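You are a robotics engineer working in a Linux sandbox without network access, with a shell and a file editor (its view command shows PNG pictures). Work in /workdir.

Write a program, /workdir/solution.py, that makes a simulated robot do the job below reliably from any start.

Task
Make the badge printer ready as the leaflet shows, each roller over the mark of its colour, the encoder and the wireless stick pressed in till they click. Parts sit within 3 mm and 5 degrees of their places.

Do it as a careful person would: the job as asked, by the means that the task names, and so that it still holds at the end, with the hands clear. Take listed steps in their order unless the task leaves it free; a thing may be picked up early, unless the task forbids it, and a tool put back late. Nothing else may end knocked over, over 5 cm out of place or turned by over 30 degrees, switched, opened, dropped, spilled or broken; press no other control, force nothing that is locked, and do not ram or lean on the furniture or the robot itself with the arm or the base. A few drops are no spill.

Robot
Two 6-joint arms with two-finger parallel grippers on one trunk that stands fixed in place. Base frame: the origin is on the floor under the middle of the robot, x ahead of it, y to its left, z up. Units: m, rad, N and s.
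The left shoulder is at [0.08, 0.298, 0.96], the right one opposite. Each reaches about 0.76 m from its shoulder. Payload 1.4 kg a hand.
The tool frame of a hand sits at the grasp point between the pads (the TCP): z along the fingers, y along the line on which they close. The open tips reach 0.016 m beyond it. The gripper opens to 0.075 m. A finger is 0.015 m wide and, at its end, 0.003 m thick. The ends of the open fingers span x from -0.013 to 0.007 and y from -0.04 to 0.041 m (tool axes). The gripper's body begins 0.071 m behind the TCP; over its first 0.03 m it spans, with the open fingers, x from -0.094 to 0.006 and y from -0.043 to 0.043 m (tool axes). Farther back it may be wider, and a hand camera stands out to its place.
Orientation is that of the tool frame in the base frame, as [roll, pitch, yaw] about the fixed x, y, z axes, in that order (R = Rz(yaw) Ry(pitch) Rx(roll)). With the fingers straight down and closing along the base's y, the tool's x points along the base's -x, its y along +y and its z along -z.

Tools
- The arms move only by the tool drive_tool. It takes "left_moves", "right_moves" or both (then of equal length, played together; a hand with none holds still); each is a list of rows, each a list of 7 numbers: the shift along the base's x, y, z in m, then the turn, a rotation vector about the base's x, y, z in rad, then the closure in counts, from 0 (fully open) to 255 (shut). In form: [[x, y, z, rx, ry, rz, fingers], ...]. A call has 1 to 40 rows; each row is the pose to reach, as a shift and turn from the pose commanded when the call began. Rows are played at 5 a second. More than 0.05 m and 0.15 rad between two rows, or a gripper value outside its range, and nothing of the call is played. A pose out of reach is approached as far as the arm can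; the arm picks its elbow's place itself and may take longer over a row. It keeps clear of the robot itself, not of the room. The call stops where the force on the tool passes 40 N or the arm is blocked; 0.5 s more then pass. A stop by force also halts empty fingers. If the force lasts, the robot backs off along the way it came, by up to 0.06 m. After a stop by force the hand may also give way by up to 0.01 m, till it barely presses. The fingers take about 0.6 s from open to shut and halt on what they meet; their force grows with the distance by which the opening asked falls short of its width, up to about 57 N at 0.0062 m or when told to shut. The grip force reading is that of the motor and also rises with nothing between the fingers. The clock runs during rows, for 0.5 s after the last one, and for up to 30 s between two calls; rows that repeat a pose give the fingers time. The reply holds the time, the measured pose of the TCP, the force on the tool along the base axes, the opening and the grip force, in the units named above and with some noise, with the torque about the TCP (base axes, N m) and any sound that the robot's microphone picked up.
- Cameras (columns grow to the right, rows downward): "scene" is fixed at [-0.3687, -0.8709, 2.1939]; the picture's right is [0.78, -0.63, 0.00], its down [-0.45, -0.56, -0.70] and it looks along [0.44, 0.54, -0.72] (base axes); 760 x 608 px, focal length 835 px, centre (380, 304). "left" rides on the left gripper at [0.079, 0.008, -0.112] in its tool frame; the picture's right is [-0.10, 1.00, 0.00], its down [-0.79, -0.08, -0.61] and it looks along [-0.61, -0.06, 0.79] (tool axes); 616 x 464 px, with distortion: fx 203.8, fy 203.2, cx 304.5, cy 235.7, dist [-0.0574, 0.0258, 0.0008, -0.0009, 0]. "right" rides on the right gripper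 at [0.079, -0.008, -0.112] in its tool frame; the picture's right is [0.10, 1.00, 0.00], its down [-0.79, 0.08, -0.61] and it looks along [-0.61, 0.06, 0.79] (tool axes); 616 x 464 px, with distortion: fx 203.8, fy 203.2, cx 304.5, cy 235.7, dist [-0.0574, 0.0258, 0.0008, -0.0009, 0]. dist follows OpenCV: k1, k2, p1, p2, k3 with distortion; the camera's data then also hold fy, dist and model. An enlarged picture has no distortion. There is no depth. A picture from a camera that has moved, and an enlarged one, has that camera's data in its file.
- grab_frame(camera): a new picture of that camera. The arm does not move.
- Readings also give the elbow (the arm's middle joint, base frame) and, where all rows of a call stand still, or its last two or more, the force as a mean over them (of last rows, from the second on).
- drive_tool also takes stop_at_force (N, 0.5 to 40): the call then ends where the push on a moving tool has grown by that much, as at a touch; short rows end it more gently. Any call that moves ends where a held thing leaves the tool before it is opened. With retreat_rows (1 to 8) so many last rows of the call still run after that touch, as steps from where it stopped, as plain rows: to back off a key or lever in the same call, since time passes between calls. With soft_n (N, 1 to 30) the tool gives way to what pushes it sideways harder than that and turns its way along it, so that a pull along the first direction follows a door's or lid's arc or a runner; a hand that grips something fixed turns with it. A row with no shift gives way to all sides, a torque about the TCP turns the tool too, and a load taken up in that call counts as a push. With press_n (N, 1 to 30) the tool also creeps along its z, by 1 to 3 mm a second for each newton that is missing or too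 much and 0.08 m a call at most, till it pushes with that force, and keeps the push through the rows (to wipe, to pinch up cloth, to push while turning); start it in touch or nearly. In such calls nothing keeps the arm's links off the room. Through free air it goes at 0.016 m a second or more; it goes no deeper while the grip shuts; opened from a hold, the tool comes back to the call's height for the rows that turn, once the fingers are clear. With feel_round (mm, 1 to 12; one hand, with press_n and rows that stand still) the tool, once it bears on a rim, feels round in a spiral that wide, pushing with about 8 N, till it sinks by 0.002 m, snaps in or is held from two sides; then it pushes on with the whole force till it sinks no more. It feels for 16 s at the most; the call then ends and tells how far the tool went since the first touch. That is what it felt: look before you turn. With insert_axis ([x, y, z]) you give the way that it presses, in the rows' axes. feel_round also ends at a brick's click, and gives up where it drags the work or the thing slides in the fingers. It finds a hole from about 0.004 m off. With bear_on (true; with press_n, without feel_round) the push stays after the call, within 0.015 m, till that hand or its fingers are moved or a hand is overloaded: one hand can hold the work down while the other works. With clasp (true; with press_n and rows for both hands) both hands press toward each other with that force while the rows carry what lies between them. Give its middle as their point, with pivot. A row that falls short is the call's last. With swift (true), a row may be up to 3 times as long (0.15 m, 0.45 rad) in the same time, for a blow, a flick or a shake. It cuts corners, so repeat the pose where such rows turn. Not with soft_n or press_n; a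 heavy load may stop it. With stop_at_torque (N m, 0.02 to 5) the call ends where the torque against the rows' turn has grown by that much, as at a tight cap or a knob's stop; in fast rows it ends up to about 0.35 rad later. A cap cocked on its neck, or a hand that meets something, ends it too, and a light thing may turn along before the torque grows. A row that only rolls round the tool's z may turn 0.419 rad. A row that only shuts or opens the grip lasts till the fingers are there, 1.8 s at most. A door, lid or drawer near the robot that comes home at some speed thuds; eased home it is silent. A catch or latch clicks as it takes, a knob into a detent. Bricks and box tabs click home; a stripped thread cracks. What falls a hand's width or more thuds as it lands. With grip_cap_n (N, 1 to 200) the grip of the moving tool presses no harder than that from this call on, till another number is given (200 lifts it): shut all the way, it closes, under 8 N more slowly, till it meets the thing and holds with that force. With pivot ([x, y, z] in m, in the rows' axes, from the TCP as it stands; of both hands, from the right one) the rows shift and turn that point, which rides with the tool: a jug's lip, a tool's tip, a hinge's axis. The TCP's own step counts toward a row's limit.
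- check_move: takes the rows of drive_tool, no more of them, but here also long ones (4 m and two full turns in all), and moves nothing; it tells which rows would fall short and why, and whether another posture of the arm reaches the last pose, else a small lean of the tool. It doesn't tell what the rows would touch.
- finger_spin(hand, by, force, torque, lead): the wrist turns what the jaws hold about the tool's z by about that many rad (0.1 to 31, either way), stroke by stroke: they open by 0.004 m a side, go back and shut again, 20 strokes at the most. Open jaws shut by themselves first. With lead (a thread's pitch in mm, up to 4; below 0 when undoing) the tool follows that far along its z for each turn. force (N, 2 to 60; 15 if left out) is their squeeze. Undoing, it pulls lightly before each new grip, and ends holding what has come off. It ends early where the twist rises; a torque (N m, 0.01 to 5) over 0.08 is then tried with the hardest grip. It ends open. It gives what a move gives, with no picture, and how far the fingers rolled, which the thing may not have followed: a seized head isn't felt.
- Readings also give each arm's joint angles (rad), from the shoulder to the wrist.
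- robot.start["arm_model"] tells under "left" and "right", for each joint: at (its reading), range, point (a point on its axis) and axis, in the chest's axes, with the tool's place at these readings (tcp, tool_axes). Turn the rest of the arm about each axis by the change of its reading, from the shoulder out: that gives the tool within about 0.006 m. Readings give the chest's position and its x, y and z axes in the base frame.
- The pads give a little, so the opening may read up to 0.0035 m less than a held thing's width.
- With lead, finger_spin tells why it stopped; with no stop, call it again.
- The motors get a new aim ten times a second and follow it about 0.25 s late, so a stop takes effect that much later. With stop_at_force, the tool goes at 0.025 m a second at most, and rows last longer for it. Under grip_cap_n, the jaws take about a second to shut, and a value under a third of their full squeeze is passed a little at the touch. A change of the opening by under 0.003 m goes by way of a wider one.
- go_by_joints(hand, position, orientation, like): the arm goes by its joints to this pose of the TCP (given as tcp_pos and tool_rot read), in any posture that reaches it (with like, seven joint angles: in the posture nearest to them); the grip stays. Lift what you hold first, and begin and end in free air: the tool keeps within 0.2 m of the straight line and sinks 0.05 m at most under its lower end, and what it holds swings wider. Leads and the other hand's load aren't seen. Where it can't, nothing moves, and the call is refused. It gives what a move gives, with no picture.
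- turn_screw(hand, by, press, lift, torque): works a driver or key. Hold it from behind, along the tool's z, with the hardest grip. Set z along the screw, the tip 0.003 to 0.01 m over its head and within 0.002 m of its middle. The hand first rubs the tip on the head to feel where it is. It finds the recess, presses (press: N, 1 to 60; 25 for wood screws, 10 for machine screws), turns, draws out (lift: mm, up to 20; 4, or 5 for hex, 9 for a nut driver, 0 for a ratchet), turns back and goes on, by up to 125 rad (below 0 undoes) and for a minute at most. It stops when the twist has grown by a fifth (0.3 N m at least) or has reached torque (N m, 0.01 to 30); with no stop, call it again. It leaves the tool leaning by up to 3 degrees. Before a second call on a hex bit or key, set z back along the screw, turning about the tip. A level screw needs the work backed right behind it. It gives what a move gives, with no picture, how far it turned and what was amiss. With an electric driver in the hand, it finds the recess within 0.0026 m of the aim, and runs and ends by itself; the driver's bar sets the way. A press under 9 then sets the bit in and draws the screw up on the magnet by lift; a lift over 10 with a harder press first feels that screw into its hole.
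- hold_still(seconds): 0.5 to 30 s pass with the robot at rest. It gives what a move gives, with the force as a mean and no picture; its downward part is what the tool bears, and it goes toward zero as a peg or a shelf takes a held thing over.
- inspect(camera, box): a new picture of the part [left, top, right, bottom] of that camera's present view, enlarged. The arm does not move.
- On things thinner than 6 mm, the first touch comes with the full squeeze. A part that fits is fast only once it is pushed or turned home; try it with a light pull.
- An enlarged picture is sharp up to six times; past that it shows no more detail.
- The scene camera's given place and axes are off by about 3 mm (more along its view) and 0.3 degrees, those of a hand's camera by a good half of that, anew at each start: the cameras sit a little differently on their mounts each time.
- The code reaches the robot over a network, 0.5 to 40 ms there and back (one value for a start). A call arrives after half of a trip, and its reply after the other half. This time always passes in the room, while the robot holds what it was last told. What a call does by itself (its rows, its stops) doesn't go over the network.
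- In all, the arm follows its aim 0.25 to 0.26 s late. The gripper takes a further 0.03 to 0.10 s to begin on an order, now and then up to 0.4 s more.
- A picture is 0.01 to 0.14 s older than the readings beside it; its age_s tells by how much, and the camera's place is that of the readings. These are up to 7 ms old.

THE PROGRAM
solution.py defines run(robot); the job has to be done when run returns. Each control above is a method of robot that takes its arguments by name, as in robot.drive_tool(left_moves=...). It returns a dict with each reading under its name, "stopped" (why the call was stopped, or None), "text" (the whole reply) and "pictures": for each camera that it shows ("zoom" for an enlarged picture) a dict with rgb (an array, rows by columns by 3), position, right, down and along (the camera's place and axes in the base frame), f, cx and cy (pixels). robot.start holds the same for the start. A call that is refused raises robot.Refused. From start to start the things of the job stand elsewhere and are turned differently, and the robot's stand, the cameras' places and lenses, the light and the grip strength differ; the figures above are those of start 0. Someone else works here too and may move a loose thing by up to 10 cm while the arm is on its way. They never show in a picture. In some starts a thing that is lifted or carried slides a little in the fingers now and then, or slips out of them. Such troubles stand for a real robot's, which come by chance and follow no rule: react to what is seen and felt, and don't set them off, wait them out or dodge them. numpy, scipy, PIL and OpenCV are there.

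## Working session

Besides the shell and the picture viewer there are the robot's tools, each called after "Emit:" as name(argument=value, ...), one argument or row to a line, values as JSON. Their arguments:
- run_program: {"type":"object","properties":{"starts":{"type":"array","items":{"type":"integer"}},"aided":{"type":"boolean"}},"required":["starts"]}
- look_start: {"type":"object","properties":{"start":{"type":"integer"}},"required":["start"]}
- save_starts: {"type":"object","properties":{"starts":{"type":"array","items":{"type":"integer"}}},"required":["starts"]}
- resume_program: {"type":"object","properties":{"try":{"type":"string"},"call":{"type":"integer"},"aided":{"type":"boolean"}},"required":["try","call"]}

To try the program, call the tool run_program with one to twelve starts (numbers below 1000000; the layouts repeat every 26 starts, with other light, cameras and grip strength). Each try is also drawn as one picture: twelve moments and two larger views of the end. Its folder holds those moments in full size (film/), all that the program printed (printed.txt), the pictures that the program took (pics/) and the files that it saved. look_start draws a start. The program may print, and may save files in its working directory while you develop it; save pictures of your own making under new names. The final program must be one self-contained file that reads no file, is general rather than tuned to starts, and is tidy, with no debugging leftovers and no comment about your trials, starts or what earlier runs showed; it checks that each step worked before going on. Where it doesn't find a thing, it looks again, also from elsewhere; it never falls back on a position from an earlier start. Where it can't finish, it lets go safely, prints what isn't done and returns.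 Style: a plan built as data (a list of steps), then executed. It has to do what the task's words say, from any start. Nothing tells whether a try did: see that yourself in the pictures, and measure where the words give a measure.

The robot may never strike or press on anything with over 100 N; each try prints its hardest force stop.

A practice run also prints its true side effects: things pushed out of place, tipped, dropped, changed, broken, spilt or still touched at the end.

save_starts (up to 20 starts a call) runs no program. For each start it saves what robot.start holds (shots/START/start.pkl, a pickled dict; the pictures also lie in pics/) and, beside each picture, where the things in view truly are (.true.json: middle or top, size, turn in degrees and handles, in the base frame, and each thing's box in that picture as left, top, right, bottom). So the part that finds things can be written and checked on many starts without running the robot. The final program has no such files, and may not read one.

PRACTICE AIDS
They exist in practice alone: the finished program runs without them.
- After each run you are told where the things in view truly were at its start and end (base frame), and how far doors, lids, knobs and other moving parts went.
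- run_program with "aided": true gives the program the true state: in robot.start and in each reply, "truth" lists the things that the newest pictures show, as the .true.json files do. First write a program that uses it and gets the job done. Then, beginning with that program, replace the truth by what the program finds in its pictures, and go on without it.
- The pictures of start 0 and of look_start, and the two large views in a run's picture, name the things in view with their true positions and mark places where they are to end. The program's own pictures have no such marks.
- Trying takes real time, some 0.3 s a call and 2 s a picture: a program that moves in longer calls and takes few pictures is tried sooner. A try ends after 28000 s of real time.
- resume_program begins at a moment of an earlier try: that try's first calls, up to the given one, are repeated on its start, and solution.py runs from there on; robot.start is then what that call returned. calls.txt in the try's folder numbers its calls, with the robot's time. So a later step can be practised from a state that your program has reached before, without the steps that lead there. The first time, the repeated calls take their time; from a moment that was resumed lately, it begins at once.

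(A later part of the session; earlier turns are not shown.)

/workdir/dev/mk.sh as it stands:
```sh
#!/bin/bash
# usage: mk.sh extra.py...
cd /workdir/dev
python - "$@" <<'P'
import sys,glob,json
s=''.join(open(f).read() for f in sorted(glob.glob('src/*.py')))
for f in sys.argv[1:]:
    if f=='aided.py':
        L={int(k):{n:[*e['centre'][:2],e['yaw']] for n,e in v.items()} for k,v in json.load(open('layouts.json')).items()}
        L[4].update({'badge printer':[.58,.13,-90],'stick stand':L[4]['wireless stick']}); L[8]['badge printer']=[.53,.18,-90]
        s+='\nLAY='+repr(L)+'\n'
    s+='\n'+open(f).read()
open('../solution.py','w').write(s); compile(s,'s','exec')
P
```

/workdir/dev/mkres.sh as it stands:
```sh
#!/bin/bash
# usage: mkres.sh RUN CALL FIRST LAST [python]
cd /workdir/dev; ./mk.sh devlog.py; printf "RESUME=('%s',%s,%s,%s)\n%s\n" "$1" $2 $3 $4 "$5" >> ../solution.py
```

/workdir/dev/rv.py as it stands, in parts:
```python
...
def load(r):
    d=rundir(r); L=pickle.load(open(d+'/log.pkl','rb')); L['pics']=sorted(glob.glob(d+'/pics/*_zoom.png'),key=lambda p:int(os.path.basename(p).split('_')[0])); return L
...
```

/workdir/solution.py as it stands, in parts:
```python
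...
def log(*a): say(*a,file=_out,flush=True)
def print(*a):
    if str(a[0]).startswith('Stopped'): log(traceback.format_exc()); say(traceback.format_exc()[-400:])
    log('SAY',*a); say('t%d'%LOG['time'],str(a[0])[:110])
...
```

```bash
cd /workdir/dev; ./mkres.sh 046_start108 344 12 13; tail -2 ../solution.py; cat src/f_plan.py
```

```text
RESUME=('046_start108',344,12,13)



# ---------------------------------------------------------------- choosing grasps

HALF_TURN = spin(2, np.pi)
DETOUR, AWKWARD, HANDY, SNUG = 2.5, 4.0, 0.38, 0.25
PICK_SPARES, PLACE_SPARES = (0.018, 0.012, 0.008), (0.009, 0.005, 0.003)
HAND_CORNERS = np.array([(-96, 43, -62), (-96, -43, -62), (100, 20, -112), (100, -20, -112), (0, 0, 16)]) * MM


def awkwardness(arm, tools, lift):
    """The cost of the arm's postures at some poses of the tool and when lifted from there; more near its setbacks."""
    steep, camera_low = -tools[..., 2, 2], -tools[..., 2, 0]
    fair = (steep > -0.1) & (np.min(tools[..., 2, :3] @ HAND_CORNERS.T, -1) + tools[..., 2, 3] > TABLE)
    cost = np.where(fair, 1.5 * (1 - steep) + np.clip(camera_low - 0.5, 0, None), np.inf)
    cost[fair] += np.maximum(*(strain(arm.joints_for(frame(UP * height) @ tools[fair])) for height in (0, lift)))
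    for pose in arm.setbacks:
        cost += np.exp(-np.sum(((tools - pose) / (0.7, 0.7, 0.7, 0.12)) ** 2, (-2, -1)))
    return cost


def jaws(tools, skin):
    """Where the fingers of some tools would meet the skin of a part, along their y."""
    local = carry_each(inv(tools).astype(np.float32), skin) / MM
    x, y, z = np.moveaxis(local, -1, 0)
    between = (z < FINGER[-1, 0] - 1) & (x < FINGER[-1, 2]) & (x > np.interp(z, FINGER[:, 0], FINGER[:, 1])) & (np.abs(y) < 38)
    return np.array([np.where(between, side * y, -99).max(1) for side in (1, -1)]) * MM


class Grasps:
    """Ways to grip a part, and their costs. Of each there is the tool's pose in the part's axes and the width
    between the pads, first as they meet it and then once it has turned flat against them."""

    def __init__(self, rows):
        self.met, self.met_widths, self.held, self.held_widths, self.costs = (np.array(column) for column in zip(*rows))

    @classmethod
    def of(cls, part, arms=()):
        """The grasps that meet a part's faces squarely, and slewed or banked ones that suit some arms where it is.

        Those cost more that are like a hold with which the part did not go in."""
        most = 90 if part.fell_at is None else 180
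        tilts = spin(1, np.arange(-most, most + 1, 5) * DEG) @ np.diag([-1.0, 1, -1, 1]) @ frame(-PAD)
        rows = []
        for point, axis, width, cost, skews in part.holds:
            towards = spin(1, (axis == 2) * np.sign(point[0]) * np.pi / 2)
            squares = frame(point) @ towards @ spin(2, np.array([0, np.pi]) + (axis != 1) * np.pi / 2)[:, None]
            held = (squares @ tilts).reshape(-1, 4, 4)
            rows += [(tool, width, tool, width, cost) for tool in held]
            if arms and skews:
                slews, banks = np.transpose(skews)[..., None, None]
                met = (squares @ spin(2, slews * DEG) @ spin(0, banks * DEG) @ tilts).reshape(-1, 4, 4)
                costs = np.repeat(cost + 0.8 + np.abs(slews) / 20 + np.abs(banks) / 8, len(held))
                totals = costs + np.min([awkwardness(arm, part.pose @ met, LIFT) for arm in arms], 0)
                chosen = np.argsort(totals)[:min(np.isfinite(totals).sum(), 600)]
                rows += [(met[k] @ frame((0, (a - b) / 2, 0)), max(round(a + b, 3), width) + 0.001, held[k % len(held)], width, costs[k])
                         for k, a, b in zip(chosen, *jaws(met[chosen], part.shape.skin(point, 0.05)))
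                         if 0.8 * width < a + b < FULL_GAP - 0.007]
        grasps = cls(rows)
        for bad in part.bad_holds:
            grasps.costs += DETOUR * np.exp(-norm(np.abs(grasps.held[:, :3, 2]) - np.abs(bad[2, :3]), axis=1) / 0.5)
        return grasps


class Station:
    """A pose at which an arm takes or leaves a part, and what each grasp costs there; at a seat, how far the part falls."""

    def __init__(self, arm, part, grasps, pose, obstacles, taking, cost=0.0, drop=None):
        self.arm, self.part, self.grasps, self.pose, self.obstacles, self.drop = arm, part, grasps, pose, obstacles, drop
        if taking:
            self.tools, self.widths, self.spares, self.own = pose @ grasps.met, grasps.met_widths, PICK_SPARES, [(part.shape, pose)]
        else:
            self.tools, self.widths, self.spares, self.own = pose @ grasps.held, grasps.held_widths, PLACE_SPARES, []
        self.costs = cost + awkwardness(arm, self.tools, LIFT if drop is None else part.guide + 0.012 - drop)
        self.gaps, self.under = np.zeros(len(self.costs)), np.zeros(len(self.costs), bool)

    def roofed(self, chosen, gap):
        """Whether the part lies over a fingertip in some grasps, so that the hand cannot come and go from above."""
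        eye = self.pose[:3, 3] + 3 * UP
        rays = carry_each(self.tools[chosen], PAD + np.outer((0.5, -0.5), (0, gap, 0))).reshape(-1, 3) - eye
        return np.any((cast([(self.part.shape, self.pose)], eye, unit(rays))[0] < norm(rays, axis=1)).reshape(-1, 2), 1)

    def examine(self, chosen, least=SNUG):
        """Adds the cost of crowding to some grasps, and settles how wide their fingers open."""
        chosen = chosen[(self.gaps[chosen] == 0) & np.isfinite(self.costs[chosen])]
        for width in set(self.widths[chosen]):
            some = chosen[self.widths[chosen] == width]
            gaps, joints = np.minimum(width + np.array(self.spares), FULL_GAP), self.arm.joints_for(self.tools[some])
            shares = np.minimum([self.arm.room(joints, gap, self.obstacles + self.own) for gap in gaps],
                                self.arm.room(joints, width, self.obstacles))
            tried = np.where(shares > least, 4 * (1 - shares) ** 2, np.inf) + 0.15 * np.arange(len(gaps))[:, None]
            self.under[some] = self.roofed(some, gaps[0] + 0.003)
            self.costs[some] += tried.min(0) + np.where(self.under[some], 1.0 if self.drop else np.inf, 0)
            self.gaps[some] = gaps[tried.argmin(0)]


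class Move:
    """One carrying of a part between two stations, with the grasp that suits both best."""

    def __init__(self, source, target, bound=np.inf):
        self.source, self.target, self.arm, grasps = source, target, source.arm, source.grasps
        while True:
            costs = grasps.costs + source.costs + target.costs
            order = np.argsort(costs)[:20]
            best, self.cost = order[0], costs[order[0]]
            if self.cost >= bound:
                self.cost = np.inf
                break
            if source.gaps[best] and target.gaps[best]:
                break
            order = order[costs[order] < bound]
            source.examine(order)
            target.examine(order[np.isfinite(source.costs[order])])
        self.met, self.held, self.gap = grasps.met[best], grasps.held[best], source.gaps[best]
        self.met_width, self.held_width = grasps.met_widths[best], grasps.held_widths[best]


def best_move(sources, targets, bound=np.inf):
    best = None
    for source in sources:
        for target in targets:
            if target.arm is source.arm:
                move = Move(source, target, bound)
                if move.cost < bound:
                    best, bound = move, move.cost
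    return best


def move_to(sources, spot, bound=np.inf):
    return best_move(sources, [Station(s.arm, s.part, s.grasps, spot, s.obstacles, False) for s in sources], bound)


def seat_stations(arms, part, grasps, obstacles):
    """The part at its seat, either way round, or a little above to be let fall into it."""
    return [Station(arm, part, grasps, shifted(part.seat() @ lean @ flip, UP * drop), obstacles, False, 0.3 * rank + leaning, drop)
            for rank, drop in enumerate(part.drops) for leaning, lean in enumerate(part.leans)
            for arm in arms for flip in (np.eye(4), HALF_TURN)]


def freedom(part, poses, things, ground, caution=1.0):
    """For poses on the table, all in one stance, the share of its wanted room that a part has; none far from the other things."""
    low, high = part.shape.low, part.shape.high
    outline = np.array(list(product(*(np.linspace(a, b, int((b - a) / 0.02) + 2) for a, b in zip(low, high)))))
    heights = carry(poses[0], outline)[:, 2]
    outlines = carry_each(poses, outline[heights < heights.min() + MM]) + UP * 1.002
    blocks = [(thing.bulk, shifted(thing.pose, UP)) for thing in things if thing is not part]
    edge = cv2.convexHull(ground.astype(np.float32))[:, 0]
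    inward = unit((np.roll(edge, -1, 0) - edge) @ [[0, 1], [-1, 0]])
    among = np.all(outlines.mean(1)[:, :2] @ inward.T - np.sum(edge * inward, 1) > 0.6 * caution * norm(high[:2]), 1)
    return np.where(among, room(outlines, 0.0, 0.018 * caution, blocks), -np.inf)


def free_spots(part, things, ground, stances=None):
    """Poses among some points known to be on the table where a part can be set down."""
    places = list(product(*(np.arange(low, high, 0.025) for low, high in zip(ground.min(0), ground.max(0)))))
    found = []
    for stance in stances or part.stances:
        height = TABLE - part.bottom(stance)
        poses = np.array([frame((x, y, height)) for x, y in places])[:, None] @ spin(2, np.arange(16) * np.pi / 8) @ stance
        poses = poses.reshape(-1, 4, 4)
        found.append(poses[freedom(part, poses, things, ground) >= 1])
    return np.concatenate(found)


def plan_move(part, arms, things, ground, far_ahead=True):
    """The best move toward the seat: straight there, or to a spot on the table for a new grasp."""
    others = [thing for thing in things if thing is not part]
    obstacles = [(thing.shape, thing.pose) for thing in others]
    best, bound = None, np.inf
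    square, spots = Grasps.of(part), free_spots(part, others, ground)
    for askew in (False, True):
        grasps = Grasps.of(part, arms) if askew else square
        sources = [Station(arm, part, grasps, part.pose, obstacles, True) for arm in arms]
        best = best_move(sources, seat_stations(arms, part, grasps, obstacles), bound) or best
        bound = best.cost if best else np.inf
        if bound > DETOUR + 0.5:
            seats = seat_stations(arms, part, square, obstacles)
            best = detour(part, sources, seats, obstacles, spots, bound) or best
        bound = best.cost if best else np.inf
        if bound < AWKWARD:
            break
    if best is None and far_ahead:
        moved = copy(part)
        for moved.pose in handy_spots(part, sources, spots):
            move = move_to(sources, moved.pose)
            if move and plan_move(moved, arms, others, ground, False):
                return move
    return best


def distances(poses, arms):
    """How far out some poses are from the nearest shoulder."""
    return np.min([norm(poses[:, :2, 3] - arm.shoulder[:2, 3], axis=1) for arm in arms], 0)


def handy_spots(part, sources, spots):
    """A few spots within easy reach to which a part may be taken, in each of its stances by turns."""
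    costs = hope(sources, spots) + 10 * np.abs(distances(spots, [source.arm for source in sources]) - HANDY)
    spots = spots[np.argsort(costs)[:np.isfinite(costs).sum()]]
    kinds = [spots[spots[:, 2, :3] @ stance[2, :3] > 0.9][::25] for stance in part.stances]
    return [kind[k] for k in range(12) for kind in kinds if k < len(kind)][:12]


def hope(stations, spots):
    """For each of some spots, the least cost that a move between it and one of the stations may have."""
    least, grasps = np.full(len(spots), np.inf), stations[0].grasps
    for arm in dict.fromkeys(station.arm for station in stations):
        own = [station for station in stations if station.arm is arm]
        for station in own:
            station.examine(np.argsort(grasps.costs + station.costs)[:1500])
        costs = grasps.costs + np.min([np.where(station.gaps, station.costs, np.inf) for station in own], 0)
        order = np.argsort(costs)[:np.isfinite(costs).sum()]
        firsts = np.unique(np.round(grasps.held[order, :3, :3], 2) + 0.0, axis=0, return_index=True)[1]
        for k in order[np.sort(firsts)[:70]]:
            least = np.minimum(least, costs[k] + awkwardness(arm, spots @ grasps.held[k], LIFT))
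    return least


def detour(part, sources, seats, obstacles, spots, bound):
    """The best move to one of some spots from which the part can go on to its seat; its cost is that of both."""
    extra = DETOUR + 0.5 * norm(spots[:, :3, 3] - part.pose[:3, 3], axis=1)
    hopes, best = extra + hope(seats, spots), None
    spots, extra, hopes = (column[hopes < bound] for column in (spots, extra, hopes))
    hopes += hope(sources, spots)
    for count, n in enumerate(np.argsort(hopes)[:400]):
        if hopes[n] >= bound - count / 200:
            break
        onward = best_move([Station(source.arm, part, seats[0].grasps, spots[n], obstacles, True)
                            for source in sources], seats, bound - extra[n])
        there = onward and move_to(sources, spots[n], bound - extra[n] - onward.cost)
        if there:
            best = there
            best.cost = bound = extra[n] + there.cost + onward.cost
    return best


def roomy_spot(arm, things, ground):
    """A pose like that of the part in a hand, at a handy place with much room around it."""
    part = arm.held
    spots = free_spots(part, things, ground)
    rooms = np.min([thing.block.gap(carry(inv(thing.pose), spots[:, :3, 3])) for thing in things if thing is not part], 0)
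    costs = np.abs(distances(spots, [arm]) - HANDY) - 4 * np.minimum(rooms, 0.07 + part.shape.radius)
    return frame(spots[costs.argmin(), :3, 3], part.pose[:3, :3]) if len(spots) else part.pose


def plan_release(arm, things, ground, wanted, to_seat):
    """Where an arm can best leave a part as it holds it: at the seat if asked to, or else on the table near a pose.

    A part that has swung in the fingers may be set down on its edge, with the hand as it was when it took it."""
    part = arm.held
    present, first = (Grasps([(inv(hold), arm.gap) * 2 + (0.0,)]) for hold in (arm.hold, arm.first_hold))
    obstacles = [(thing.shape, thing.pose) for thing in things if thing is not part]

    def best(stations):
        for station in stations:
            station.examine(np.zeros(1, int), 0.0)
        return min((station for station in stations if np.isfinite(station.costs[0])), key=lambda s: s.costs[0], default=None)

    def on_table(grasps, stances=None):
        spots = free_spots(part, things, ground, stances)
        costs = 10 * norm(spots[:, :2, 3] - wanted[:2, 3], axis=1) + 3 * norm(spots[:, :3, :3] - wanted[:3, :3], axis=(1, 2))
        order = np.argsort(costs + awkwardness(arm, spots @ grasps.held[0], LIFT))[:200]
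        return best([Station(arm, part, grasps, spots[n], obstacles, False, costs[n]) for n in order])

    seat = best(seat_stations([arm], part, present, obstacles)) if to_seat else None
    return seat or on_table(present) or on_table(first) or on_table(present, [part.stance()])
```

Emit:
resume_program(
  try="046_start108",
  call=344,
  aided=true,
)

```text
start 108: the program ran to its end; ended at 901 s after 74 calls; force stops 0; side effects: none; picture: runs/052_start108/film.png
truly, at the start (base frame, m): feed roller middle [0.369, 0.271, 0.757], turned -100.0 degrees; cleaning roller middle [0.377, 0.318, 0.757], turned -100.0 degrees; ribbon cassette middle [0.408, 0.469, 0.754], turned 43.0 degrees; printer hood middle [0.584, 0.481, 0.78], turned 7.0 degrees; card hopper middle [0.562, -0.212, 0.766], turned -149.0 degrees; blank card stack middle [0.417, -0.25, 0.75], turned -14.0 degrees; card weight middle [0.478, -0.339, 0.75], turned 179.0 degrees; hopper lid middle [0.402, -0.11, 0.751], turned -40.0 degrees; card catcher middle [0.599, -0.377, 0.754], turned -26.0 degrees; card encoder middle [0.589, 0.376, 0.75], turned -80.0 degrees; wireless stick middle [0.467, -0.004, 0.769], turned -72.0 degrees; stick stand middle [0.467, -0.004, 0.749], turned -72.0 degrees; roller rest middle [0.373, 0.294, 0.752], turned -100.0 degrees; badge printer middle [0.58, 0.13, 0.79], turned -90.0 degrees
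truly, at the end (base frame, m): feed roller middle [0.58, 0.156, 0.815], turned -90.0 degrees; cleaning roller middle [0.58, 0.104, 0.815], turned -90.0 degrees; ribbon cassette middle [0.58, 0.13, 0.843], turned 90.0 degrees; printer hood middle [0.579, 0.129, 0.842], turned -90.0 degrees; card hopper middle [0.58, -0.001, 0.828], turned -90.0 degrees; blank card stack middle [0.58, -0.001, 0.816], turned 90.0 degrees; card weight middle [0.582, 0.0, 0.836], turned -91.0 degrees; hopper lid middle [0.58, 0.0, 0.859], turned -90.0 degrees; card catcher middle [0.58, 0.259, 0.816], turned -90.0 degrees; card encoder middle [0.58, 0.13, 0.812], turned -89.0 degrees; wireless stick middle [0.531, 0.259, 0.821], turned -90.0 degrees; roller rest middle [0.374, 0.294, 0.752], turned -101.0 degrees
```

```bash
cd /workdir/dev; python - <<'P'
import pickle
d=pickle.load(open('/workdir/runs/046_start112/log.pkl','rb'))
print({k:v['part'] for k,v in d['snaps'].items()})
P
./mkres.sh 046_start112 137 2 4; tail -2 ../solution.py; grep -a -E "SAY|PLAN|DONE" ../runs/052_start108/log.txt
```

```text
{38: 'card stack', 53: 'card stack', 68: 'feed roller', 137: 'feed roller', 195: 'feed roller', 253: 'feed roller', 311: 'feed roller', 369: 'feed roller', 427: 'feed roller', 485: 'feed roller', 543: 'feed roller', 601: 'feed roller'}
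RESUME=('046_start112',137,2,4)

PLAN wireless stick left cost0.3 w18 gap 36 tilt25d q[-39  55  52  61 -19 -56] -> tilt25d q[-4 39 73 46  0 -5] to [543.8 256.0 798.9]  c344 0.2s
DONE wireless stick True [-0.0 0.0 0.0 -0.0 0.0 0.0] t895
```

Emit:
resume_program(
  try="046_start112",
  call=137,
  aided=true,
)

```text
start 112: the program ran to its end; ended at 455 s after 59 calls; force stops 0; side effects: none; picture: runs/053_start112/film.png
truly, at the start (base frame, m): feed roller middle [0.34, 0.247, 0.757], turned -119.0 degrees; cleaning roller middle [0.363, 0.289, 0.757], turned -119.0 degrees; ribbon cassette middle [0.361, 0.505, 0.754], turned -145.0 degrees; printer hood middle [0.584, 0.48, 0.78], turned -72.0 degrees; card hopper middle [0.525, -0.152, 0.766], turned -26.0 degrees; blank card stack middle [0.793, -0.162, 0.75], turned -61.0 degrees; card weight middle [0.401, -0.257, 0.75], turned 28.0 degrees; hopper lid middle [0.32, -0.008, 0.751], turned 163.0 degrees; card catcher middle [0.62, -0.267, 0.754], turned -1.0 degrees; card encoder middle [0.483, 0.471, 0.75], turned -65.0 degrees; wireless stick middle [0.39, 0.131, 0.769], turned -85.0 degrees; roller rest middle [0.351, 0.268, 0.752], turned -119.0 degrees
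truly, at the end (base frame, m): feed roller middle [0.531, 0.206, 0.815], turned -90.0 degrees; cleaning roller middle [0.53, 0.154, 0.815], turned -90.0 degrees; ribbon cassette middle [0.361, 0.505, 0.754], turned -145.0 degrees; printer hood middle [0.584, 0.48, 0.78], turned -72.0 degrees; card hopper middle [0.52, -0.155, 0.766], turned -27.0 degrees; blank card stack middle [0.732, -0.197, 0.75], turned -22.0 degrees; card weight middle [0.401, -0.257, 0.75], turned 28.0 degrees; hopper lid middle [0.32, -0.008, 0.751], turned 163.0 degrees; card catcher middle [0.62, -0.267, 0.754], turned -1.0 degrees; card encoder middle [0.483, 0.471, 0.75], turned -65.0 degrees; wireless stick middle [0.39, 0.131, 0.769], turned -85.0 degrees; roller rest middle [0.351, 0.268, 0.752], turned -119.0 degrees
t339 feed roller: it is not where it was
```

```bash
cd /workdir/dev; cp -r src src_bak14; ./mk.sh devlog.py; tail -2 ../solution.py
```

```text
    except Exception: say(traceback.format_exc()[-600:])
    finally: pickle.dump({k:v for k,v in LOG.items() if k!='job'},open('log.pkl','wb'))
```

Emit:
run_program(
  starts=[113,114,116,117,118,119,120,121,122,123,124,127],
)

```text
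start 113: the program ran to its end; ended at 890 s after 427 calls; force stops 0; side effects: none; picture: runs/054_start113/film.png
truly, at the start (base frame, m): feed roller middle [0.413, 0.072, 0.757], turned -105.0 degrees; cleaning roller middle [0.425, 0.118, 0.757], turned -105.0 degrees; ribbon cassette middle [0.445, 0.434, 0.754], turned -13.0 degrees; printer hood middle [0.612, 0.394, 0.78], turned 12.0 degrees; card hopper middle [0.39, -0.301, 0.766], turned -122.0 degrees; blank card stack middle [0.509, -0.254, 0.75], turned 3.0 degrees; card weight middle [0.562, -0.381, 0.75], turned 126.0 degrees; hopper lid middle [0.43, -0.116, 0.751], turned -22.0 degrees; card catcher middle [0.757, -0.33, 0.754], turned -163.0 degrees; card encoder middle [0.38, 0.206, 0.75], turned 85.0 degrees; wireless stick middle [0.469, -0.012, 0.769], turned -85.0 degrees; roller rest middle [0.419, 0.094, 0.752], turned -105.0 degrees; stick stand middle [0.469, -0.012, 0.749], turned -85.0 degrees; badge printer middle [0.58, 0.03, 0.79], turned -90.0 degrees
truly, at the end (base frame, m): feed roller middle [0.58, 0.056, 0.815], turned -90.0 degrees; cleaning roller middle [0.581, 0.003, 0.815], turned -90.0 degrees; ribbon cassette middle [0.58, 0.029, 0.843], turned -90.0 degrees; printer hood middle [0.579, 0.03, 0.842], turned -90.0 degrees; card hopper middle [0.58, -0.101, 0.828], turned -90.0 degrees; blank card stack middle [0.579, -0.101, 0.816], turned 90.0 degrees; card weight middle [0.581, -0.101, 0.836], turned 89.0 degrees; hopper lid middle [0.58, -0.101, 0.859], turned -90.0 degrees; card catcher middle [0.581, 0.16, 0.816], turned 90.0 degrees; card encoder middle [0.58, 0.03, 0.812], turned 90.0 degrees; wireless stick middle [0.531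, 0.16, 0.821], turned -89.0 degrees
t503 card weight: it slipped out of the fingers
t735 wireless stick: it is not where it was
t882 The printer is ready.

start 114: the program ran to its end; ended at 870 s after 411 calls; force stops 0; side effects: none; picture: runs/054_start114/film.png
truly, at the start (base frame, m): feed roller middle [0.411, 0.182, 0.757], turned -118.0 degrees; cleaning roller middle [0.433, 0.224, 0.757], turned -118.0 degrees; ribbon cassette middle [0.419, 0.399, 0.754], turned 89.0 degrees; printer hood middle [0.585, 0.445, 0.78], turned 133.0 degrees; card hopper middle [0.488, -0.38, 0.766], turned -100.0 degrees; blank card stack middle [0.605, -0.163, 0.75], turned -106.0 degrees; card weight middle [0.391, -0.183, 0.75], turned 175.0 degrees; hopper lid middle [0.36, -0.02, 0.751], turned -101.0 degrees; card catcher middle [0.613, -0.316, 0.754], turned -85.0 degrees; card encoder middle [0.44, -0.013, 0.75], turned 5.0 degrees; wireless stick middle [0.466, 0.066, 0.769], turned -99.0 degrees; stick stand middle [0.466, 0.066, 0.749], turned -99.0 degrees; roller rest middle [0.422, 0.203, 0.752], turned -118.0 degrees; badge printer middle [0.58, 0.13, 0.79], turned -90.0 degrees
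truly, at the end (base frame, m): feed roller middle [0.581, 0.156, 0.815], turned -90.0 degrees; cleaning roller middle [0.581, 0.103, 0.815], turned -90.0 degrees; ribbon cassette middle [0.581, 0.13, 0.843], turned 90.0 degrees; printer hood middle [0.581, 0.13, 0.842], turned 90.0 degrees; card hopper middle [0.581, -0.001, 0.828], turned -90.0 degrees; blank card stack middle [0.581, -0.002, 0.816], turned -90.0 degrees; card weight middle [0.582, -0.001, 0.836], turned 90.0 degrees; hopper lid middle [0.58, -0.001, 0.859], turned -90.0 degrees; card catcher middle [0.58, 0.259, 0.816], turned 90.0 degrees; card encoder middle [0.58, 0.13, 0.812], turned 90.0 degrees; wireless stick middle [0.531, 0.26, 0.821], turned 92.0 degrees; roller rest middle [0.422, 0.203, 0.752], turned -118.0 degrees
t435 card stack: it slipped out of the fingers
t863 The printer is ready.

start 116: the program ran to its end; ended at 1087 s after 575 calls; force stops 0; side effects: none; picture: runs/054_start116/film.png
truly, at the start (base frame, m): feed roller middle [0.414, 0.094, 0.757], turned -110.0 degrees; cleaning roller middle [0.43, 0.139, 0.757], turned -110.0 degrees; ribbon cassette middle [0.49, 0.377, 0.754], turned -169.0 degrees; printer hood middle [0.745, 0.381, 0.78], turned -174.0 degrees; card hopper middle [0.531, -0.241, 0.766], turned -179.0 degrees; blank card stack middle [0.413, -0.221, 0.75], turned -17.0 degrees; card weight middle [0.717, -0.205, 0.75], turned 140.0 degrees; hopper lid middle [0.361, -0.11, 0.751], turned 53.0 degrees; card catcher middle [0.606, -0.364, 0.754], turned 17.0 degrees; card encoder middle [0.534, 0.256, 0.75], turned -89.0 degrees; wireless stick middle [0.456, -0.043, 0.769], turned -102.0 degrees; roller rest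 middle [0.422, 0.116, 0.752], turned -110.0 degrees
truly, at the end (base frame, m): feed roller middle [0.581, 0.056, 0.815], turned -90.0 degrees; cleaning roller middle [0.581, 0.003, 0.815], turned -90.0 degrees; ribbon cassette middle [0.58, 0.029, 0.843], turned 90.0 degrees; printer hood middle [0.581, 0.03, 0.842], turned 90.0 degrees; card hopper middle [0.581, -0.101, 0.828], turned -90.0 degrees; blank card stack middle [0.58, -0.1, 0.816], turned 90.0 degrees; card weight middle [0.582, -0.1, 0.836], turned 90.0 degrees; hopper lid middle [0.581, -0.1, 0.859], turned 90.0 degrees; card catcher middle [0.581, 0.159, 0.816], turned -90.0 degrees; wireless stick middle [0.531, 0.16, 0.821], turned -89.0 degrees
t760 card weight: it does not go in
t1081 The printer is ready.

start 117: the program ran to its end; ended at 889 s after 409 calls; force stops 0; side effects: none; picture: runs/054_start117/film.png
truly, at the start (base frame, m): feed roller middle [0.328, 0.251, 0.757], turned -97.0 degrees; cleaning roller middle [0.334, 0.299, 0.757], turned -97.0 degrees; ribbon cassette middle [0.477, 0.435, 0.754], turned -167.0 degrees; printer hood middle [0.711, 0.541, 0.78], turned -104.0 degrees; card hopper middle [0.393, -0.238, 0.766], turned -125.0 degrees; blank card stack middle [0.545, -0.127, 0.75], turned -44.0 degrees; card weight middle [0.402, -0.09, 0.75], turned -79.0 degrees; hopper lid middle [0.39, 0.026, 0.751], turned -166.0 degrees; card catcher middle [0.584, -0.31, 0.754], turned -39.0 degrees; card encoder middle [0.301, 0.083, 0.75], turned -65.0 degrees; wireless stick middle [0.422, 0.129, 0.769], turned -104.0 degrees; roller rest middle [0.331, 0.274, 0.752], turned -97.0 degrees
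truly, at the end (base frame, m): feed roller middle [0.531, 0.206, 0.815], turned -90.0 degrees; cleaning roller middle [0.531, 0.154, 0.815], turned -90.0 degrees; ribbon cassette middle [0.531, 0.179, 0.843], turned -90.0 degrees; printer hood middle [0.531, 0.18, 0.842], turned -90.0 degrees; card hopper middle [0.53, 0.049, 0.828], turned -90.0 degrees; blank card stack middle [0.53, 0.05, 0.816], turned -90.0 degrees; card weight middle [0.532, 0.048, 0.836], turned -89.0 degrees; hopper lid middle [0.531, 0.049, 0.859], turned -90.0 degrees; card catcher middle [0.531, 0.31, 0.816], turned -90.0 degrees; card encoder middle [0.53, 0.18, 0.812], turned 91.0 degrees; wireless stick middle [0.481, 0.31, 0.821], turned 92.0 degrees; roller rest middle [0.332, 0.275, 0.752], turned -98.0 degrees
t396 card stack: it slipped out of the fingers
t468 card stack: it slipped out of the fingers
t883 The printer is ready.

start 118: the program ran to its end; ended at 723 s after 339 calls; force stops 0; side effects: none; picture: runs/054_start118/film.png
truly, at the start (base frame, m): feed roller middle [0.356, 0.224, 0.757], turned -66.0 degrees; cleaning roller middle [0.336, 0.267, 0.757], turned -66.0 degrees; ribbon cassette middle [0.435, 0.435, 0.754], turned -166.0 degrees; printer hood middle [0.495, 0.59, 0.78], turned 51.0 degrees; card hopper middle [0.614, -0.109, 0.766], turned 98.0 degrees; blank card stack middle [0.495, -0.066, 0.75], turned 19.0 degrees; card weight middle [0.368, -0.263, 0.75], turned 12.0 degrees; hopper lid middle [0.369, -0.141, 0.751], turned 18.0 degrees; card catcher middle [0.677, -0.307, 0.754], turned 175.0 degrees; card encoder middle [0.375, 0.023, 0.75], turned -145.0 degrees; wireless stick middle [0.36, 0.117, 0.769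], turned -70.0 degrees; roller rest middle [0.346, 0.245, 0.752], turned -66.0 degrees; stick stand middle [0.36, 0.117, 0.749], turned -70.0 degrees; badge printer middle [0.53, 0.18, 0.79], turned -90.0 degrees
truly, at the end (base frame, m): feed roller middle [0.531, 0.206, 0.815], turned -90.0 degrees; cleaning roller middle [0.529, 0.154, 0.815], turned -90.0 degrees; ribbon cassette middle [0.53, 0.18, 0.843], turned -90.0 degrees; printer hood middle [0.53, 0.18, 0.842], turned -90.0 degrees; card hopper middle [0.53, 0.049, 0.828], turned 90.0 degrees; blank card stack middle [0.531, 0.05, 0.816], turned -90.0 degrees; card weight middle [0.532, 0.048, 0.836], turned 90.0 degrees; hopper lid middle [0.53, 0.049, 0.859], turned 91.0 degrees; card catcher middle [0.53, 0.31, 0.816], turned 90.0 degrees; card encoder middle [0.53, 0.18, 0.812], turned 90.0 degrees; wireless stick middle [0.481, 0.31, 0.821], turned -92.0 degrees; roller rest middle [0.346, 0.245, 0.752], turned -66.0 degrees; stick stand middle [0.36, 0.117, 0.749], turned -71.0 degrees
t713 The printer is ready.

start 119: the program ran to its end; ended at 958 s after 443 calls; force stops 0; side effects: none; picture: runs/054_start119/film.png
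truly, at the start (base frame, m): feed roller middle [0.485, 0.172, 0.757], turned -55.0 degrees; cleaning roller middle [0.457, 0.211, 0.757], turned -55.0 degrees; ribbon cassette middle [0.577, 0.404, 0.754], turned -160.0 degrees; printer hood middle [0.816, 0.411, 0.78], turned -123.0 degrees; card hopper middle [0.435, -0.266, 0.766], turned 54.0 degrees; blank card stack middle [0.567, -0.206, 0.75], turned -156.0 degrees; card weight middle [0.568, -0.329, 0.75], turned -68.0 degrees; hopper lid middle [0.459, -0.048, 0.751], turned 10.0 degrees; card catcher middle [0.809, -0.269, 0.754], turned -60.0 degrees; card encoder middle [0.438, 0.324, 0.75], turned 73.0 degrees; wireless stick middle [0.488, 0.052, 0.769], turned -86.0 degrees; roller rest middle [0.471, 0.191, 0.752], turned -55.0 degrees
truly, at the end (base frame, m): feed roller middle [0.629, 0.106, 0.815], turned -90.0 degrees; cleaning roller middle [0.631, 0.054, 0.815], turned -90.0 degrees; ribbon cassette middle [0.63, 0.079, 0.843], turned -91.0 degrees; printer hood middle [0.631, 0.08, 0.842], turned 90.0 degrees; card hopper middle [0.631, -0.051, 0.828], turned 90.0 degrees; blank card stack middle [0.63, -0.051, 0.816], turned -90.0 degrees; card weight middle [0.632, -0.051, 0.836], turned -90.0 degrees; hopper lid middle [0.63, -0.051, 0.859], turned -90.0 degrees; card catcher middle [0.631, 0.209, 0.816], turned -90.0 degrees; card encoder middle [0.63, 0.08, 0.812], turned 91.0 degrees; wireless stick middle [0.581, 0.21, 0.821], turned -89.0 degrees; roller rest middle [0.471, 0.192, 0.752], turned -55.0 degrees
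t464 card stack: it slipped out of the fingers
t729 hopper lid: it has been moved
t952 The printer is ready.

start 120: the program ran to its end; ended at 1013 s after 485 calls; force stops 0; side effects: none; picture: runs/054_start120/film.png
truly, at the start (base frame, m): feed roller middle [0.496, 0.21, 0.757], turned -87.0 degrees; cleaning roller middle [0.493, 0.257, 0.757], turned -87.0 degrees; ribbon cassette middle [0.52, 0.435, 0.754], turned 30.0 degrees; printer hood middle [0.746, 0.393, 0.78], turned 179.0 degrees; card hopper middle [0.648, -0.115, 0.766], turned -177.0 degrees; blank card stack middle [0.72, -0.271, 0.75], turned 55.0 degrees; card weight middle [0.453, -0.009, 0.75], turned 111.0 degrees; hopper lid middle [0.478, -0.14, 0.751], turned -37.0 degrees; card catcher middle [0.553, -0.281, 0.754], turned 54.0 degrees; card encoder middle [0.444, 0.152, 0.75], turned 40.0 degrees; wireless stick middle [0.522, 0.104, 0.769], turned -104.0 degrees; roller rest middle [0.495, 0.233, 0.752], turned -87.0 degrees
truly, at the end (base frame, m): feed roller middle [0.629, 0.156, 0.815], turned -90.0 degrees; cleaning roller middle [0.631, 0.103, 0.815], turned -90.0 degrees; ribbon cassette middle [0.63, 0.13, 0.843], turned 90.0 degrees; printer hood middle [0.63, 0.13, 0.842], turned 90.0 degrees; card hopper middle [0.63, -0.001, 0.828], turned -90.0 degrees; blank card stack middle [0.63, -0.001, 0.816], turned 89.0 degrees; card weight middle [0.629, -0.001, 0.836], turned 90.0 degrees; hopper lid middle [0.63, -0.001, 0.859], turned -90.0 degrees; card catcher middle [0.631, 0.259, 0.816], turned -90.0 degrees; card encoder middle [0.63, 0.13, 0.812], turned 90.0 degrees; wireless stick middle [0.582, 0.26, 0.821], turned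 -89.0 degrees; roller rest middle [0.497, 0.233, 0.752], turned -87.0 degrees
t233 ribbon cassette: it slipped out of the fingers
t674 card weight: it slipped out of the fingers
t777 hopper lid: it has been moved
t794 hopper lid: it slipped out of the fingers
t1006 The printer is ready.

start 121: the program ran to its end; ended at 664 s after 323 calls; force stops 0; side effects: none; picture: runs/054_start121/film.png
truly, at the start (base frame, m): feed roller middle [0.363, 0.214, 0.757], turned -72.0 degrees; cleaning roller middle [0.348, 0.259, 0.757], turned -72.0 degrees; ribbon cassette middle [0.356, 0.383, 0.754], turned 146.0 degrees; printer hood middle [0.59, 0.497, 0.78], turned -38.0 degrees; card hopper middle [0.664, -0.167, 0.766], turned 29.0 degrees; blank card stack middle [0.352, -0.237, 0.75], turned 42.0 degrees; card weight middle [0.501, -0.18, 0.75], turned 63.0 degrees; hopper lid middle [0.345, -0.011, 0.751], turned -150.0 degrees; card catcher middle [0.702, -0.343, 0.754], turned -101.0 degrees; card encoder middle [0.365, 0.09, 0.75], turned 21.0 degrees; wireless stick middle [0.415, 0.109, 0.769], turned -103.0 degrees; roller rest middle [0.356, 0.236, 0.752], turned -72.0 degrees; stick stand middle [0.415, 0.109, 0.749], turned -103.0 degrees; badge printer middle [0.53, 0.13, 0.79], turned -90.0 degrees
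truly, at the end (base frame, m): feed roller middle [0.53, 0.156, 0.815], turned -90.0 degrees; cleaning roller middle [0.529, 0.104, 0.815], turned -90.0 degrees; ribbon cassette middle [0.53, 0.129, 0.843], turned -90.0 degrees; printer hood middle [0.53, 0.13, 0.842], turned -90.0 degrees; card hopper middle [0.53, -0.002, 0.828], turned 90.0 degrees; blank card stack middle [0.53, -0.001, 0.816], turned -90.0 degrees; card weight middle [0.531, -0.001, 0.836], turned 90.0 degrees; hopper lid middle [0.53, -0.001, 0.859], turned 90.0 degrees; card catcher middle [0.53, 0.26, 0.816], turned -90.0 degrees; card encoder middle [0.53, 0.13, 0.812], turned -90.0 degrees; wireless stick middle [0.481, 0.26, 0.821], turned -91.0 degrees; roller rest middle [0.356, 0.236, 0.752], turned -72.0 degrees
t286 hopper: it has been moved
t653 The printer is ready.

start 122: the program ran to its end; ended at 759 s after 358 calls; force stops 0; side effects: none; picture: runs/054_start122/film.png
truly, at the start (base frame, m): feed roller middle [0.398, 0.191, 0.757], turned -121.0 degrees; cleaning roller middle [0.422, 0.233, 0.757], turned -121.0 degrees; ribbon cassette middle [0.471, 0.477, 0.754], turned -73.0 degrees; printer hood middle [0.603, 0.551, 0.78], turned -104.0 degrees; card hopper middle [0.509, -0.187, 0.766], turned -45.0 degrees; blank card stack middle [0.543, -0.316, 0.75], turned 143.0 degrees; card weight middle [0.406, -0.237, 0.75], turned -100.0 degrees; hopper lid middle [0.421, -0.034, 0.751], turned -116.0 degrees; card catcher middle [0.706, -0.304, 0.754], turned 85.0 degrees; card encoder middle [0.426, 0.35, 0.75], turned 83.0 degrees; wireless stick middle [0.401, 0.111, 0.769], turned -94.0 degrees; roller rest middle [0.41, 0.212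, 0.752], turned -121.0 degrees
truly, at the end (base frame, m): feed roller middle [0.579, 0.156, 0.815], turned -90.0 degrees; cleaning roller middle [0.58, 0.104, 0.815], turned -90.0 degrees; ribbon cassette middle [0.58, 0.13, 0.843], turned -90.0 degrees; printer hood middle [0.581, 0.13, 0.842], turned -90.0 degrees; card hopper middle [0.58, -0.001, 0.828], turned -89.0 degrees; blank card stack middle [0.579, 0.0, 0.816], turned -90.0 degrees; card weight middle [0.582, 0.001, 0.836], turned -89.0 degrees; hopper lid middle [0.581, -0.001, 0.859], turned -89.0 degrees; card catcher middle [0.58, 0.26, 0.816], turned -90.0 degrees; wireless stick middle [0.531, 0.26, 0.821], turned -90.0 degrees; roller rest middle [0.411, 0.212, 0.752], turned -121.0 degrees
t150 encoder: it is not where it was
t753 The printer is ready.

start 123: the program ran to its end; ended at 1054 s after 504 calls; force stops 0; side effects: none; picture: runs/054_start123/film.png
truly, at the start (base frame, m): feed roller middle [0.29, 0.409, 0.757], turned -69.0 degrees; cleaning roller middle [0.273, 0.454, 0.757], turned -69.0 degrees; ribbon cassette middle [0.306, 0.658, 0.754], turned 107.0 degrees; printer hood middle [0.626, 0.676, 0.78], turned -15.0 degrees; card hopper middle [0.509, -0.021, 0.766], turned -53.0 degrees; blank card stack middle [0.292, -0.004, 0.75], turned 136.0 degrees; card weight middle [0.329, -0.129, 0.75], turned -119.0 degrees; hopper lid middle [0.315, 0.124, 0.751], turned -45.0 degrees; card catcher middle [0.738, -0.051, 0.754], turned -77.0 degrees; card encoder middle [0.518, 0.529, 0.75], turned 133.0 degrees; wireless stick middle [0.339, 0.297, 0.769], turned -90.0 degrees; stick stand middle [0.339, 0.297, 0.749], turned -90.0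 degrees; roller rest middle [0.282, 0.431, 0.752], turned -69.0 degrees; badge printer middle [0.48, 0.28, 0.79], turned -90.0 degrees
truly, at the end (base frame, m): feed roller middle [0.481, 0.306, 0.815], turned -90.0 degrees; cleaning roller middle [0.481, 0.254, 0.815], turned -90.0 degrees; ribbon cassette middle [0.48, 0.28, 0.843], turned -90.0 degrees; printer hood middle [0.479, 0.28, 0.842], turned -90.0 degrees; card hopper middle [0.48, 0.149, 0.828], turned -90.0 degrees; blank card stack middle [0.481, 0.149, 0.816], turned 90.0 degrees; card weight middle [0.48, 0.149, 0.836], turned -90.0 degrees; hopper lid middle [0.48, 0.149, 0.859], turned -90.0 degrees; card catcher middle [0.48, 0.41, 0.816], turned -90.0 degrees; card encoder middle [0.48, 0.28, 0.812], turned -90.0 degrees; wireless stick middle [0.431, 0.41, 0.821], turned 90.0 degrees; roller rest middle [0.284, 0.433, 0.752], turned -69.0 degrees; stick stand middle [0.34, 0.296, 0.749], turned -91.0 degrees; badge printer middle [0.48, 0.28, 0.79], turned -90.0 degrees
t538 hopper lid: it has been moved
t912 catcher: it does not go in
t973 wireless stick: it is not where it was
t1049 The printer is ready.

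start 124: the program ran to its end; ended at 834 s after 370 calls; force stops 0; side effects: none; picture: runs/054_start124/film.png
truly, at the start (base frame, m): feed roller middle [0.384, 0.32, 0.757], turned -56.0 degrees; cleaning roller middle [0.358, 0.36, 0.757], turned -56.0 degrees; ribbon cassette middle [0.369, 0.521, 0.754], turned 114.0 degrees; printer hood middle [0.555, 0.646, 0.78], turned -153.0 degrees; card hopper middle [0.407, -0.239, 0.766], turned 148.0 degrees; blank card stack middle [0.603, -0.07, 0.75], turned 10.0 degrees; card weight middle [0.419, -0.088, 0.75], turned 163.0 degrees; hopper lid middle [0.307, 0.144, 0.751], turned 101.0 degrees; card catcher middle [0.649, -0.225, 0.754], turned -35.0 degrees; card encoder middle [0.422, 0.004, 0.75], turned 134.0 degrees; wireless stick middle [0.421, 0.101, 0.769], turned -110.0 degrees; roller rest middle [0.371, 0.339, 0.752], turned -56.0 degrees; stick stand middle [0.421, 0.101, 0.749], turned -110.0 degrees; badge printer middle [0.53, 0.23, 0.79], turned -90.0 degrees
truly, at the end (base frame, m): feed roller middle [0.529, 0.256, 0.815], turned -90.0 degrees; cleaning roller middle [0.529, 0.204, 0.815], turned -90.0 degrees; ribbon cassette middle [0.53, 0.23, 0.843], turned 90.0 degrees; printer hood middle [0.53, 0.23, 0.842], turned -90.0 degrees; card hopper middle [0.53, 0.099, 0.828], turned 89.0 degrees; blank card stack middle [0.53, 0.098, 0.816], turned 89.0 degrees; card weight middle [0.531, 0.098, 0.836], turned -90.0 degrees; hopper lid middle [0.531, 0.099, 0.859], turned -91.0 degrees; card catcher middle [0.53, 0.36, 0.816], turned 90.0 degrees; card encoder middle [0.53, 0.23, 0.812], turned 88.0 degrees; wireless stick middle [0.481, 0.36,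 0.821], turned -90.0 degrees; roller rest middle [0.371, 0.34, 0.752], turned -56.0 degrees; badge printer middle [0.53, 0.23, 0.79], turned -90.0 degrees
t453 card stack: it is not where it was
t823 The printer is ready.

start 127: the program ran to its end; ended at 1022 s after 461 calls; force stops 0; side effects: none; picture: runs/054_start127/film.png
truly, at the start (base frame, m): feed roller middle [0.44, 0.086, 0.757], turned -102.0 degrees; cleaning roller middle [0.45, 0.133, 0.757], turned -102.0 degrees; ribbon cassette middle [0.394, 0.361, 0.754], turned 107.0 degrees; printer hood middle [0.635, 0.254, 0.78], turned -164.0 degrees; card hopper middle [0.451, -0.298, 0.766], turned 76.0 degrees; blank card stack middle [0.382, -0.027, 0.75], turned -37.0 degrees; card weight middle [0.567, -0.378, 0.75], turned 127.0 degrees; hopper lid middle [0.519, -0.539, 0.751], turned -179.0 degrees; card catcher middle [0.724, -0.407, 0.754], turned -147.0 degrees; card encoder middle [0.482, 0.011, 0.75], turned 12.0 degrees; wireless stick middle [0.45, -0.193, 0.769], turned -79.0 degrees; roller rest middle [0.445, 0.109, 0.752], turned -102.0 degrees
truly, at the end (base frame, m): feed roller middle [0.581, -0.044, 0.815], turned -90.0 degrees; cleaning roller middle [0.581, -0.097, 0.815], turned -90.0 degrees; ribbon cassette middle [0.58, -0.071, 0.843], turned 90.0 degrees; printer hood middle [0.581, -0.07, 0.842], turned 90.0 degrees; card hopper middle [0.58, -0.201, 0.828], turned 90.0 degrees; blank card stack middle [0.581, -0.201, 0.816], turned -90.0 degrees; card weight middle [0.581, -0.201, 0.836], turned 90.0 degrees; hopper lid middle [0.58, -0.201, 0.859], turned -90.0 degrees; card catcher middle [0.58, 0.06, 0.816], turned 90.0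 degrees; card encoder middle [0.58, -0.07, 0.812], turned -90.0 degrees; wireless stick middle [0.531, 0.06, 0.821], turned -90.0 degrees; stick stand middle [0.451, -0.195, 0.749], turned -79.0 degrees
t453 card stack: it slipped out of the fingers
t1014 The printer is ready.
```

```bash
cd /workdir/runs; for d in 054_*; do echo "$d snaps: $(grep -ac snap $d/log.txt) oor: $(grep -ac 'out of reach' $d/log.txt)  shoves: $(grep -ac '^SHOVE ' $d/log.txt) plans: $(grep -ac '^PLAN' $d/log.txt)"; done; grep -a '!!' 054_*/log.txt | cut -c1-220 | sed 's/.*!!//' | sort | uniq -c | sort -rn | head -20; grep -a -B6 "DONE encoder" 054_start116/log.txt 054_start122/log.txt | cut -c1-200; ls 054_start116
```

```text
054_start113 snaps: 2 oor: 0  shoves: 0 plans: 15
054_start114 snaps: 2 oor: 0  shoves: 0 plans: 13
054_start116 snaps: 2 oor: 0  shoves: 0 plans: 14
054_start117 snaps: 2 oor: 0  shoves: 0 plans: 14
054_start118 snaps: 2 oor: 0  shoves: 0 plans: 12
054_start119 snaps: 2 oor: 0  shoves: 0 plans: 16
054_start120 snaps: 2 oor: 0  shoves: 0 plans: 19
054_start121 snaps: 2 oor: 0  shoves: 0 plans: 13
054_start122 snaps: 2 oor: 0  shoves: 0 plans: 14
054_start123 snaps: 2 oor: 0  shoves: 0 plans: 15
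054_start124 snaps: 2 oor: 0  shoves: 0 plans: 15
054_start127 snaps: 2 oor: 0  shoves: 0 plans: 15
     24  ['heard: snap']
      2  ['stopped in row 9 (right hand): the held thing left the tool; the commanded pose is now the measured one']
      2  ['stopped in row 9 (left hand): the held thing left the tool; the commanded pose is now the measured one']
      2  ['heard: thud', 'stopped in row 11 (right hand): the held thing left the tool; the commanded pose is now the measured one']
      1  ['stopped in row 10 (right hand): the held thing left the tool; the commanded pose is now the measured one']
      1  ['stopped in row 10 (left hand): the held thing left the tool; the commanded pose is now the measured one']
      1  ['heard: thud', 'stopped in row 12 (right hand): the held thing left the tool; the commanded pose is now the measured one']
054_start116/log.txt-  l p8 dq[0.0 -2.1 -5.2 7.3 0.0 0.0] miss[0.1 0.2 -0.2 -0.1 0.1 0.1] mm[0.9 0.0 -0.3] gap19.9 t194 c98 
054_start116/log.txt-    pic40 ? q0.43 n226 d[0.6 0.1 0.4 -0.0 0.1 -0.0] sd[1.1 1.5 0.9 0.2 0.2 0.2]
054_start116/log.txt-    pic40 ? q0.43 n227 d[0.6 0.1 0.4 -0.0 0.1 -0.0] sd[3.9 4.1 3.6 0.6 0.6 0.6]
054_start116/log.txt-    pic40 encoder q0.53 n15 d[0.3 0.2 0.5 -0.0 -0.0 0.3] sd[0.5 0.5 0.4 0.2 0.2 0.4]
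054_start116/log.txt-    pic40 encoder q0.64 n18 d[-0.2 0.3 0.9 0.2 -0.2 0.9] sd[5.0 5.0 5.0 6.0 6.0 6.0]
054_start116/log.txt-    pic40 encoder q0.53 n15 d[-0.2 -0.1 0.0 -0.0 -0.0 0.3] sd[0.5 0.5 0.4 0.2 0.2 0.4]
054_start116/log.txt:DONE encoder True [-0.1 -0.0 0.0 -0.0 -0.0 0.3] t194
--
054_start122/log.txt-  l p8 dq[0.0 -2.1 -5.4 7.5 0.0 0.0] miss[-0.0 0.2 0.4 -0.2 -0.1 -0.1] mm[-1.1 0.3 -3.4] gap20.0 t221 c105 
054_start122/log.txt-    pic47 ? q0.49 n267 d[0.6 0.2 0.3 -0.1 -0.0 0.1] sd[1.0 1.6 0.9 0.2 0.2 0.2]
054_start122/log.txt-    pic47 ? q0.49 n265 d[0.6 0.2 0.3 -0.0 -0.0 0.1] sd[3.9 4.1 3.6 0.6 0.6 0.6]
054_start122/log.txt-    pic47 encoder q0.69 n20 d[0.3 0.3 0.3 -0.0 -0.0 -0.0] sd[0.5 0.5 0.4 0.2 0.2 0.4]
054_start122/log.txt-    pic47 encoder q0.75 n25 d[0.5 0.4 0.2 0.2 -0.4 0.1] sd[5.0 5.0 5.0 6.0 6.0 6.0]
054_start122/log.txt-    pic47 encoder q0.71 n21 d[-0.2 0.1 -0.1 0.0 -0.0 -0.0] sd[0.5 0.5 0.4 0.2 0.2 0.4]
054_start122/log.txt:DONE encoder True [-0.1 0.0 -0.1 0.0 -0.0 -0.0] t220
calls.txt
film
film.png
log.pkl
log.txt
pics
printed.txt
solution.py
```

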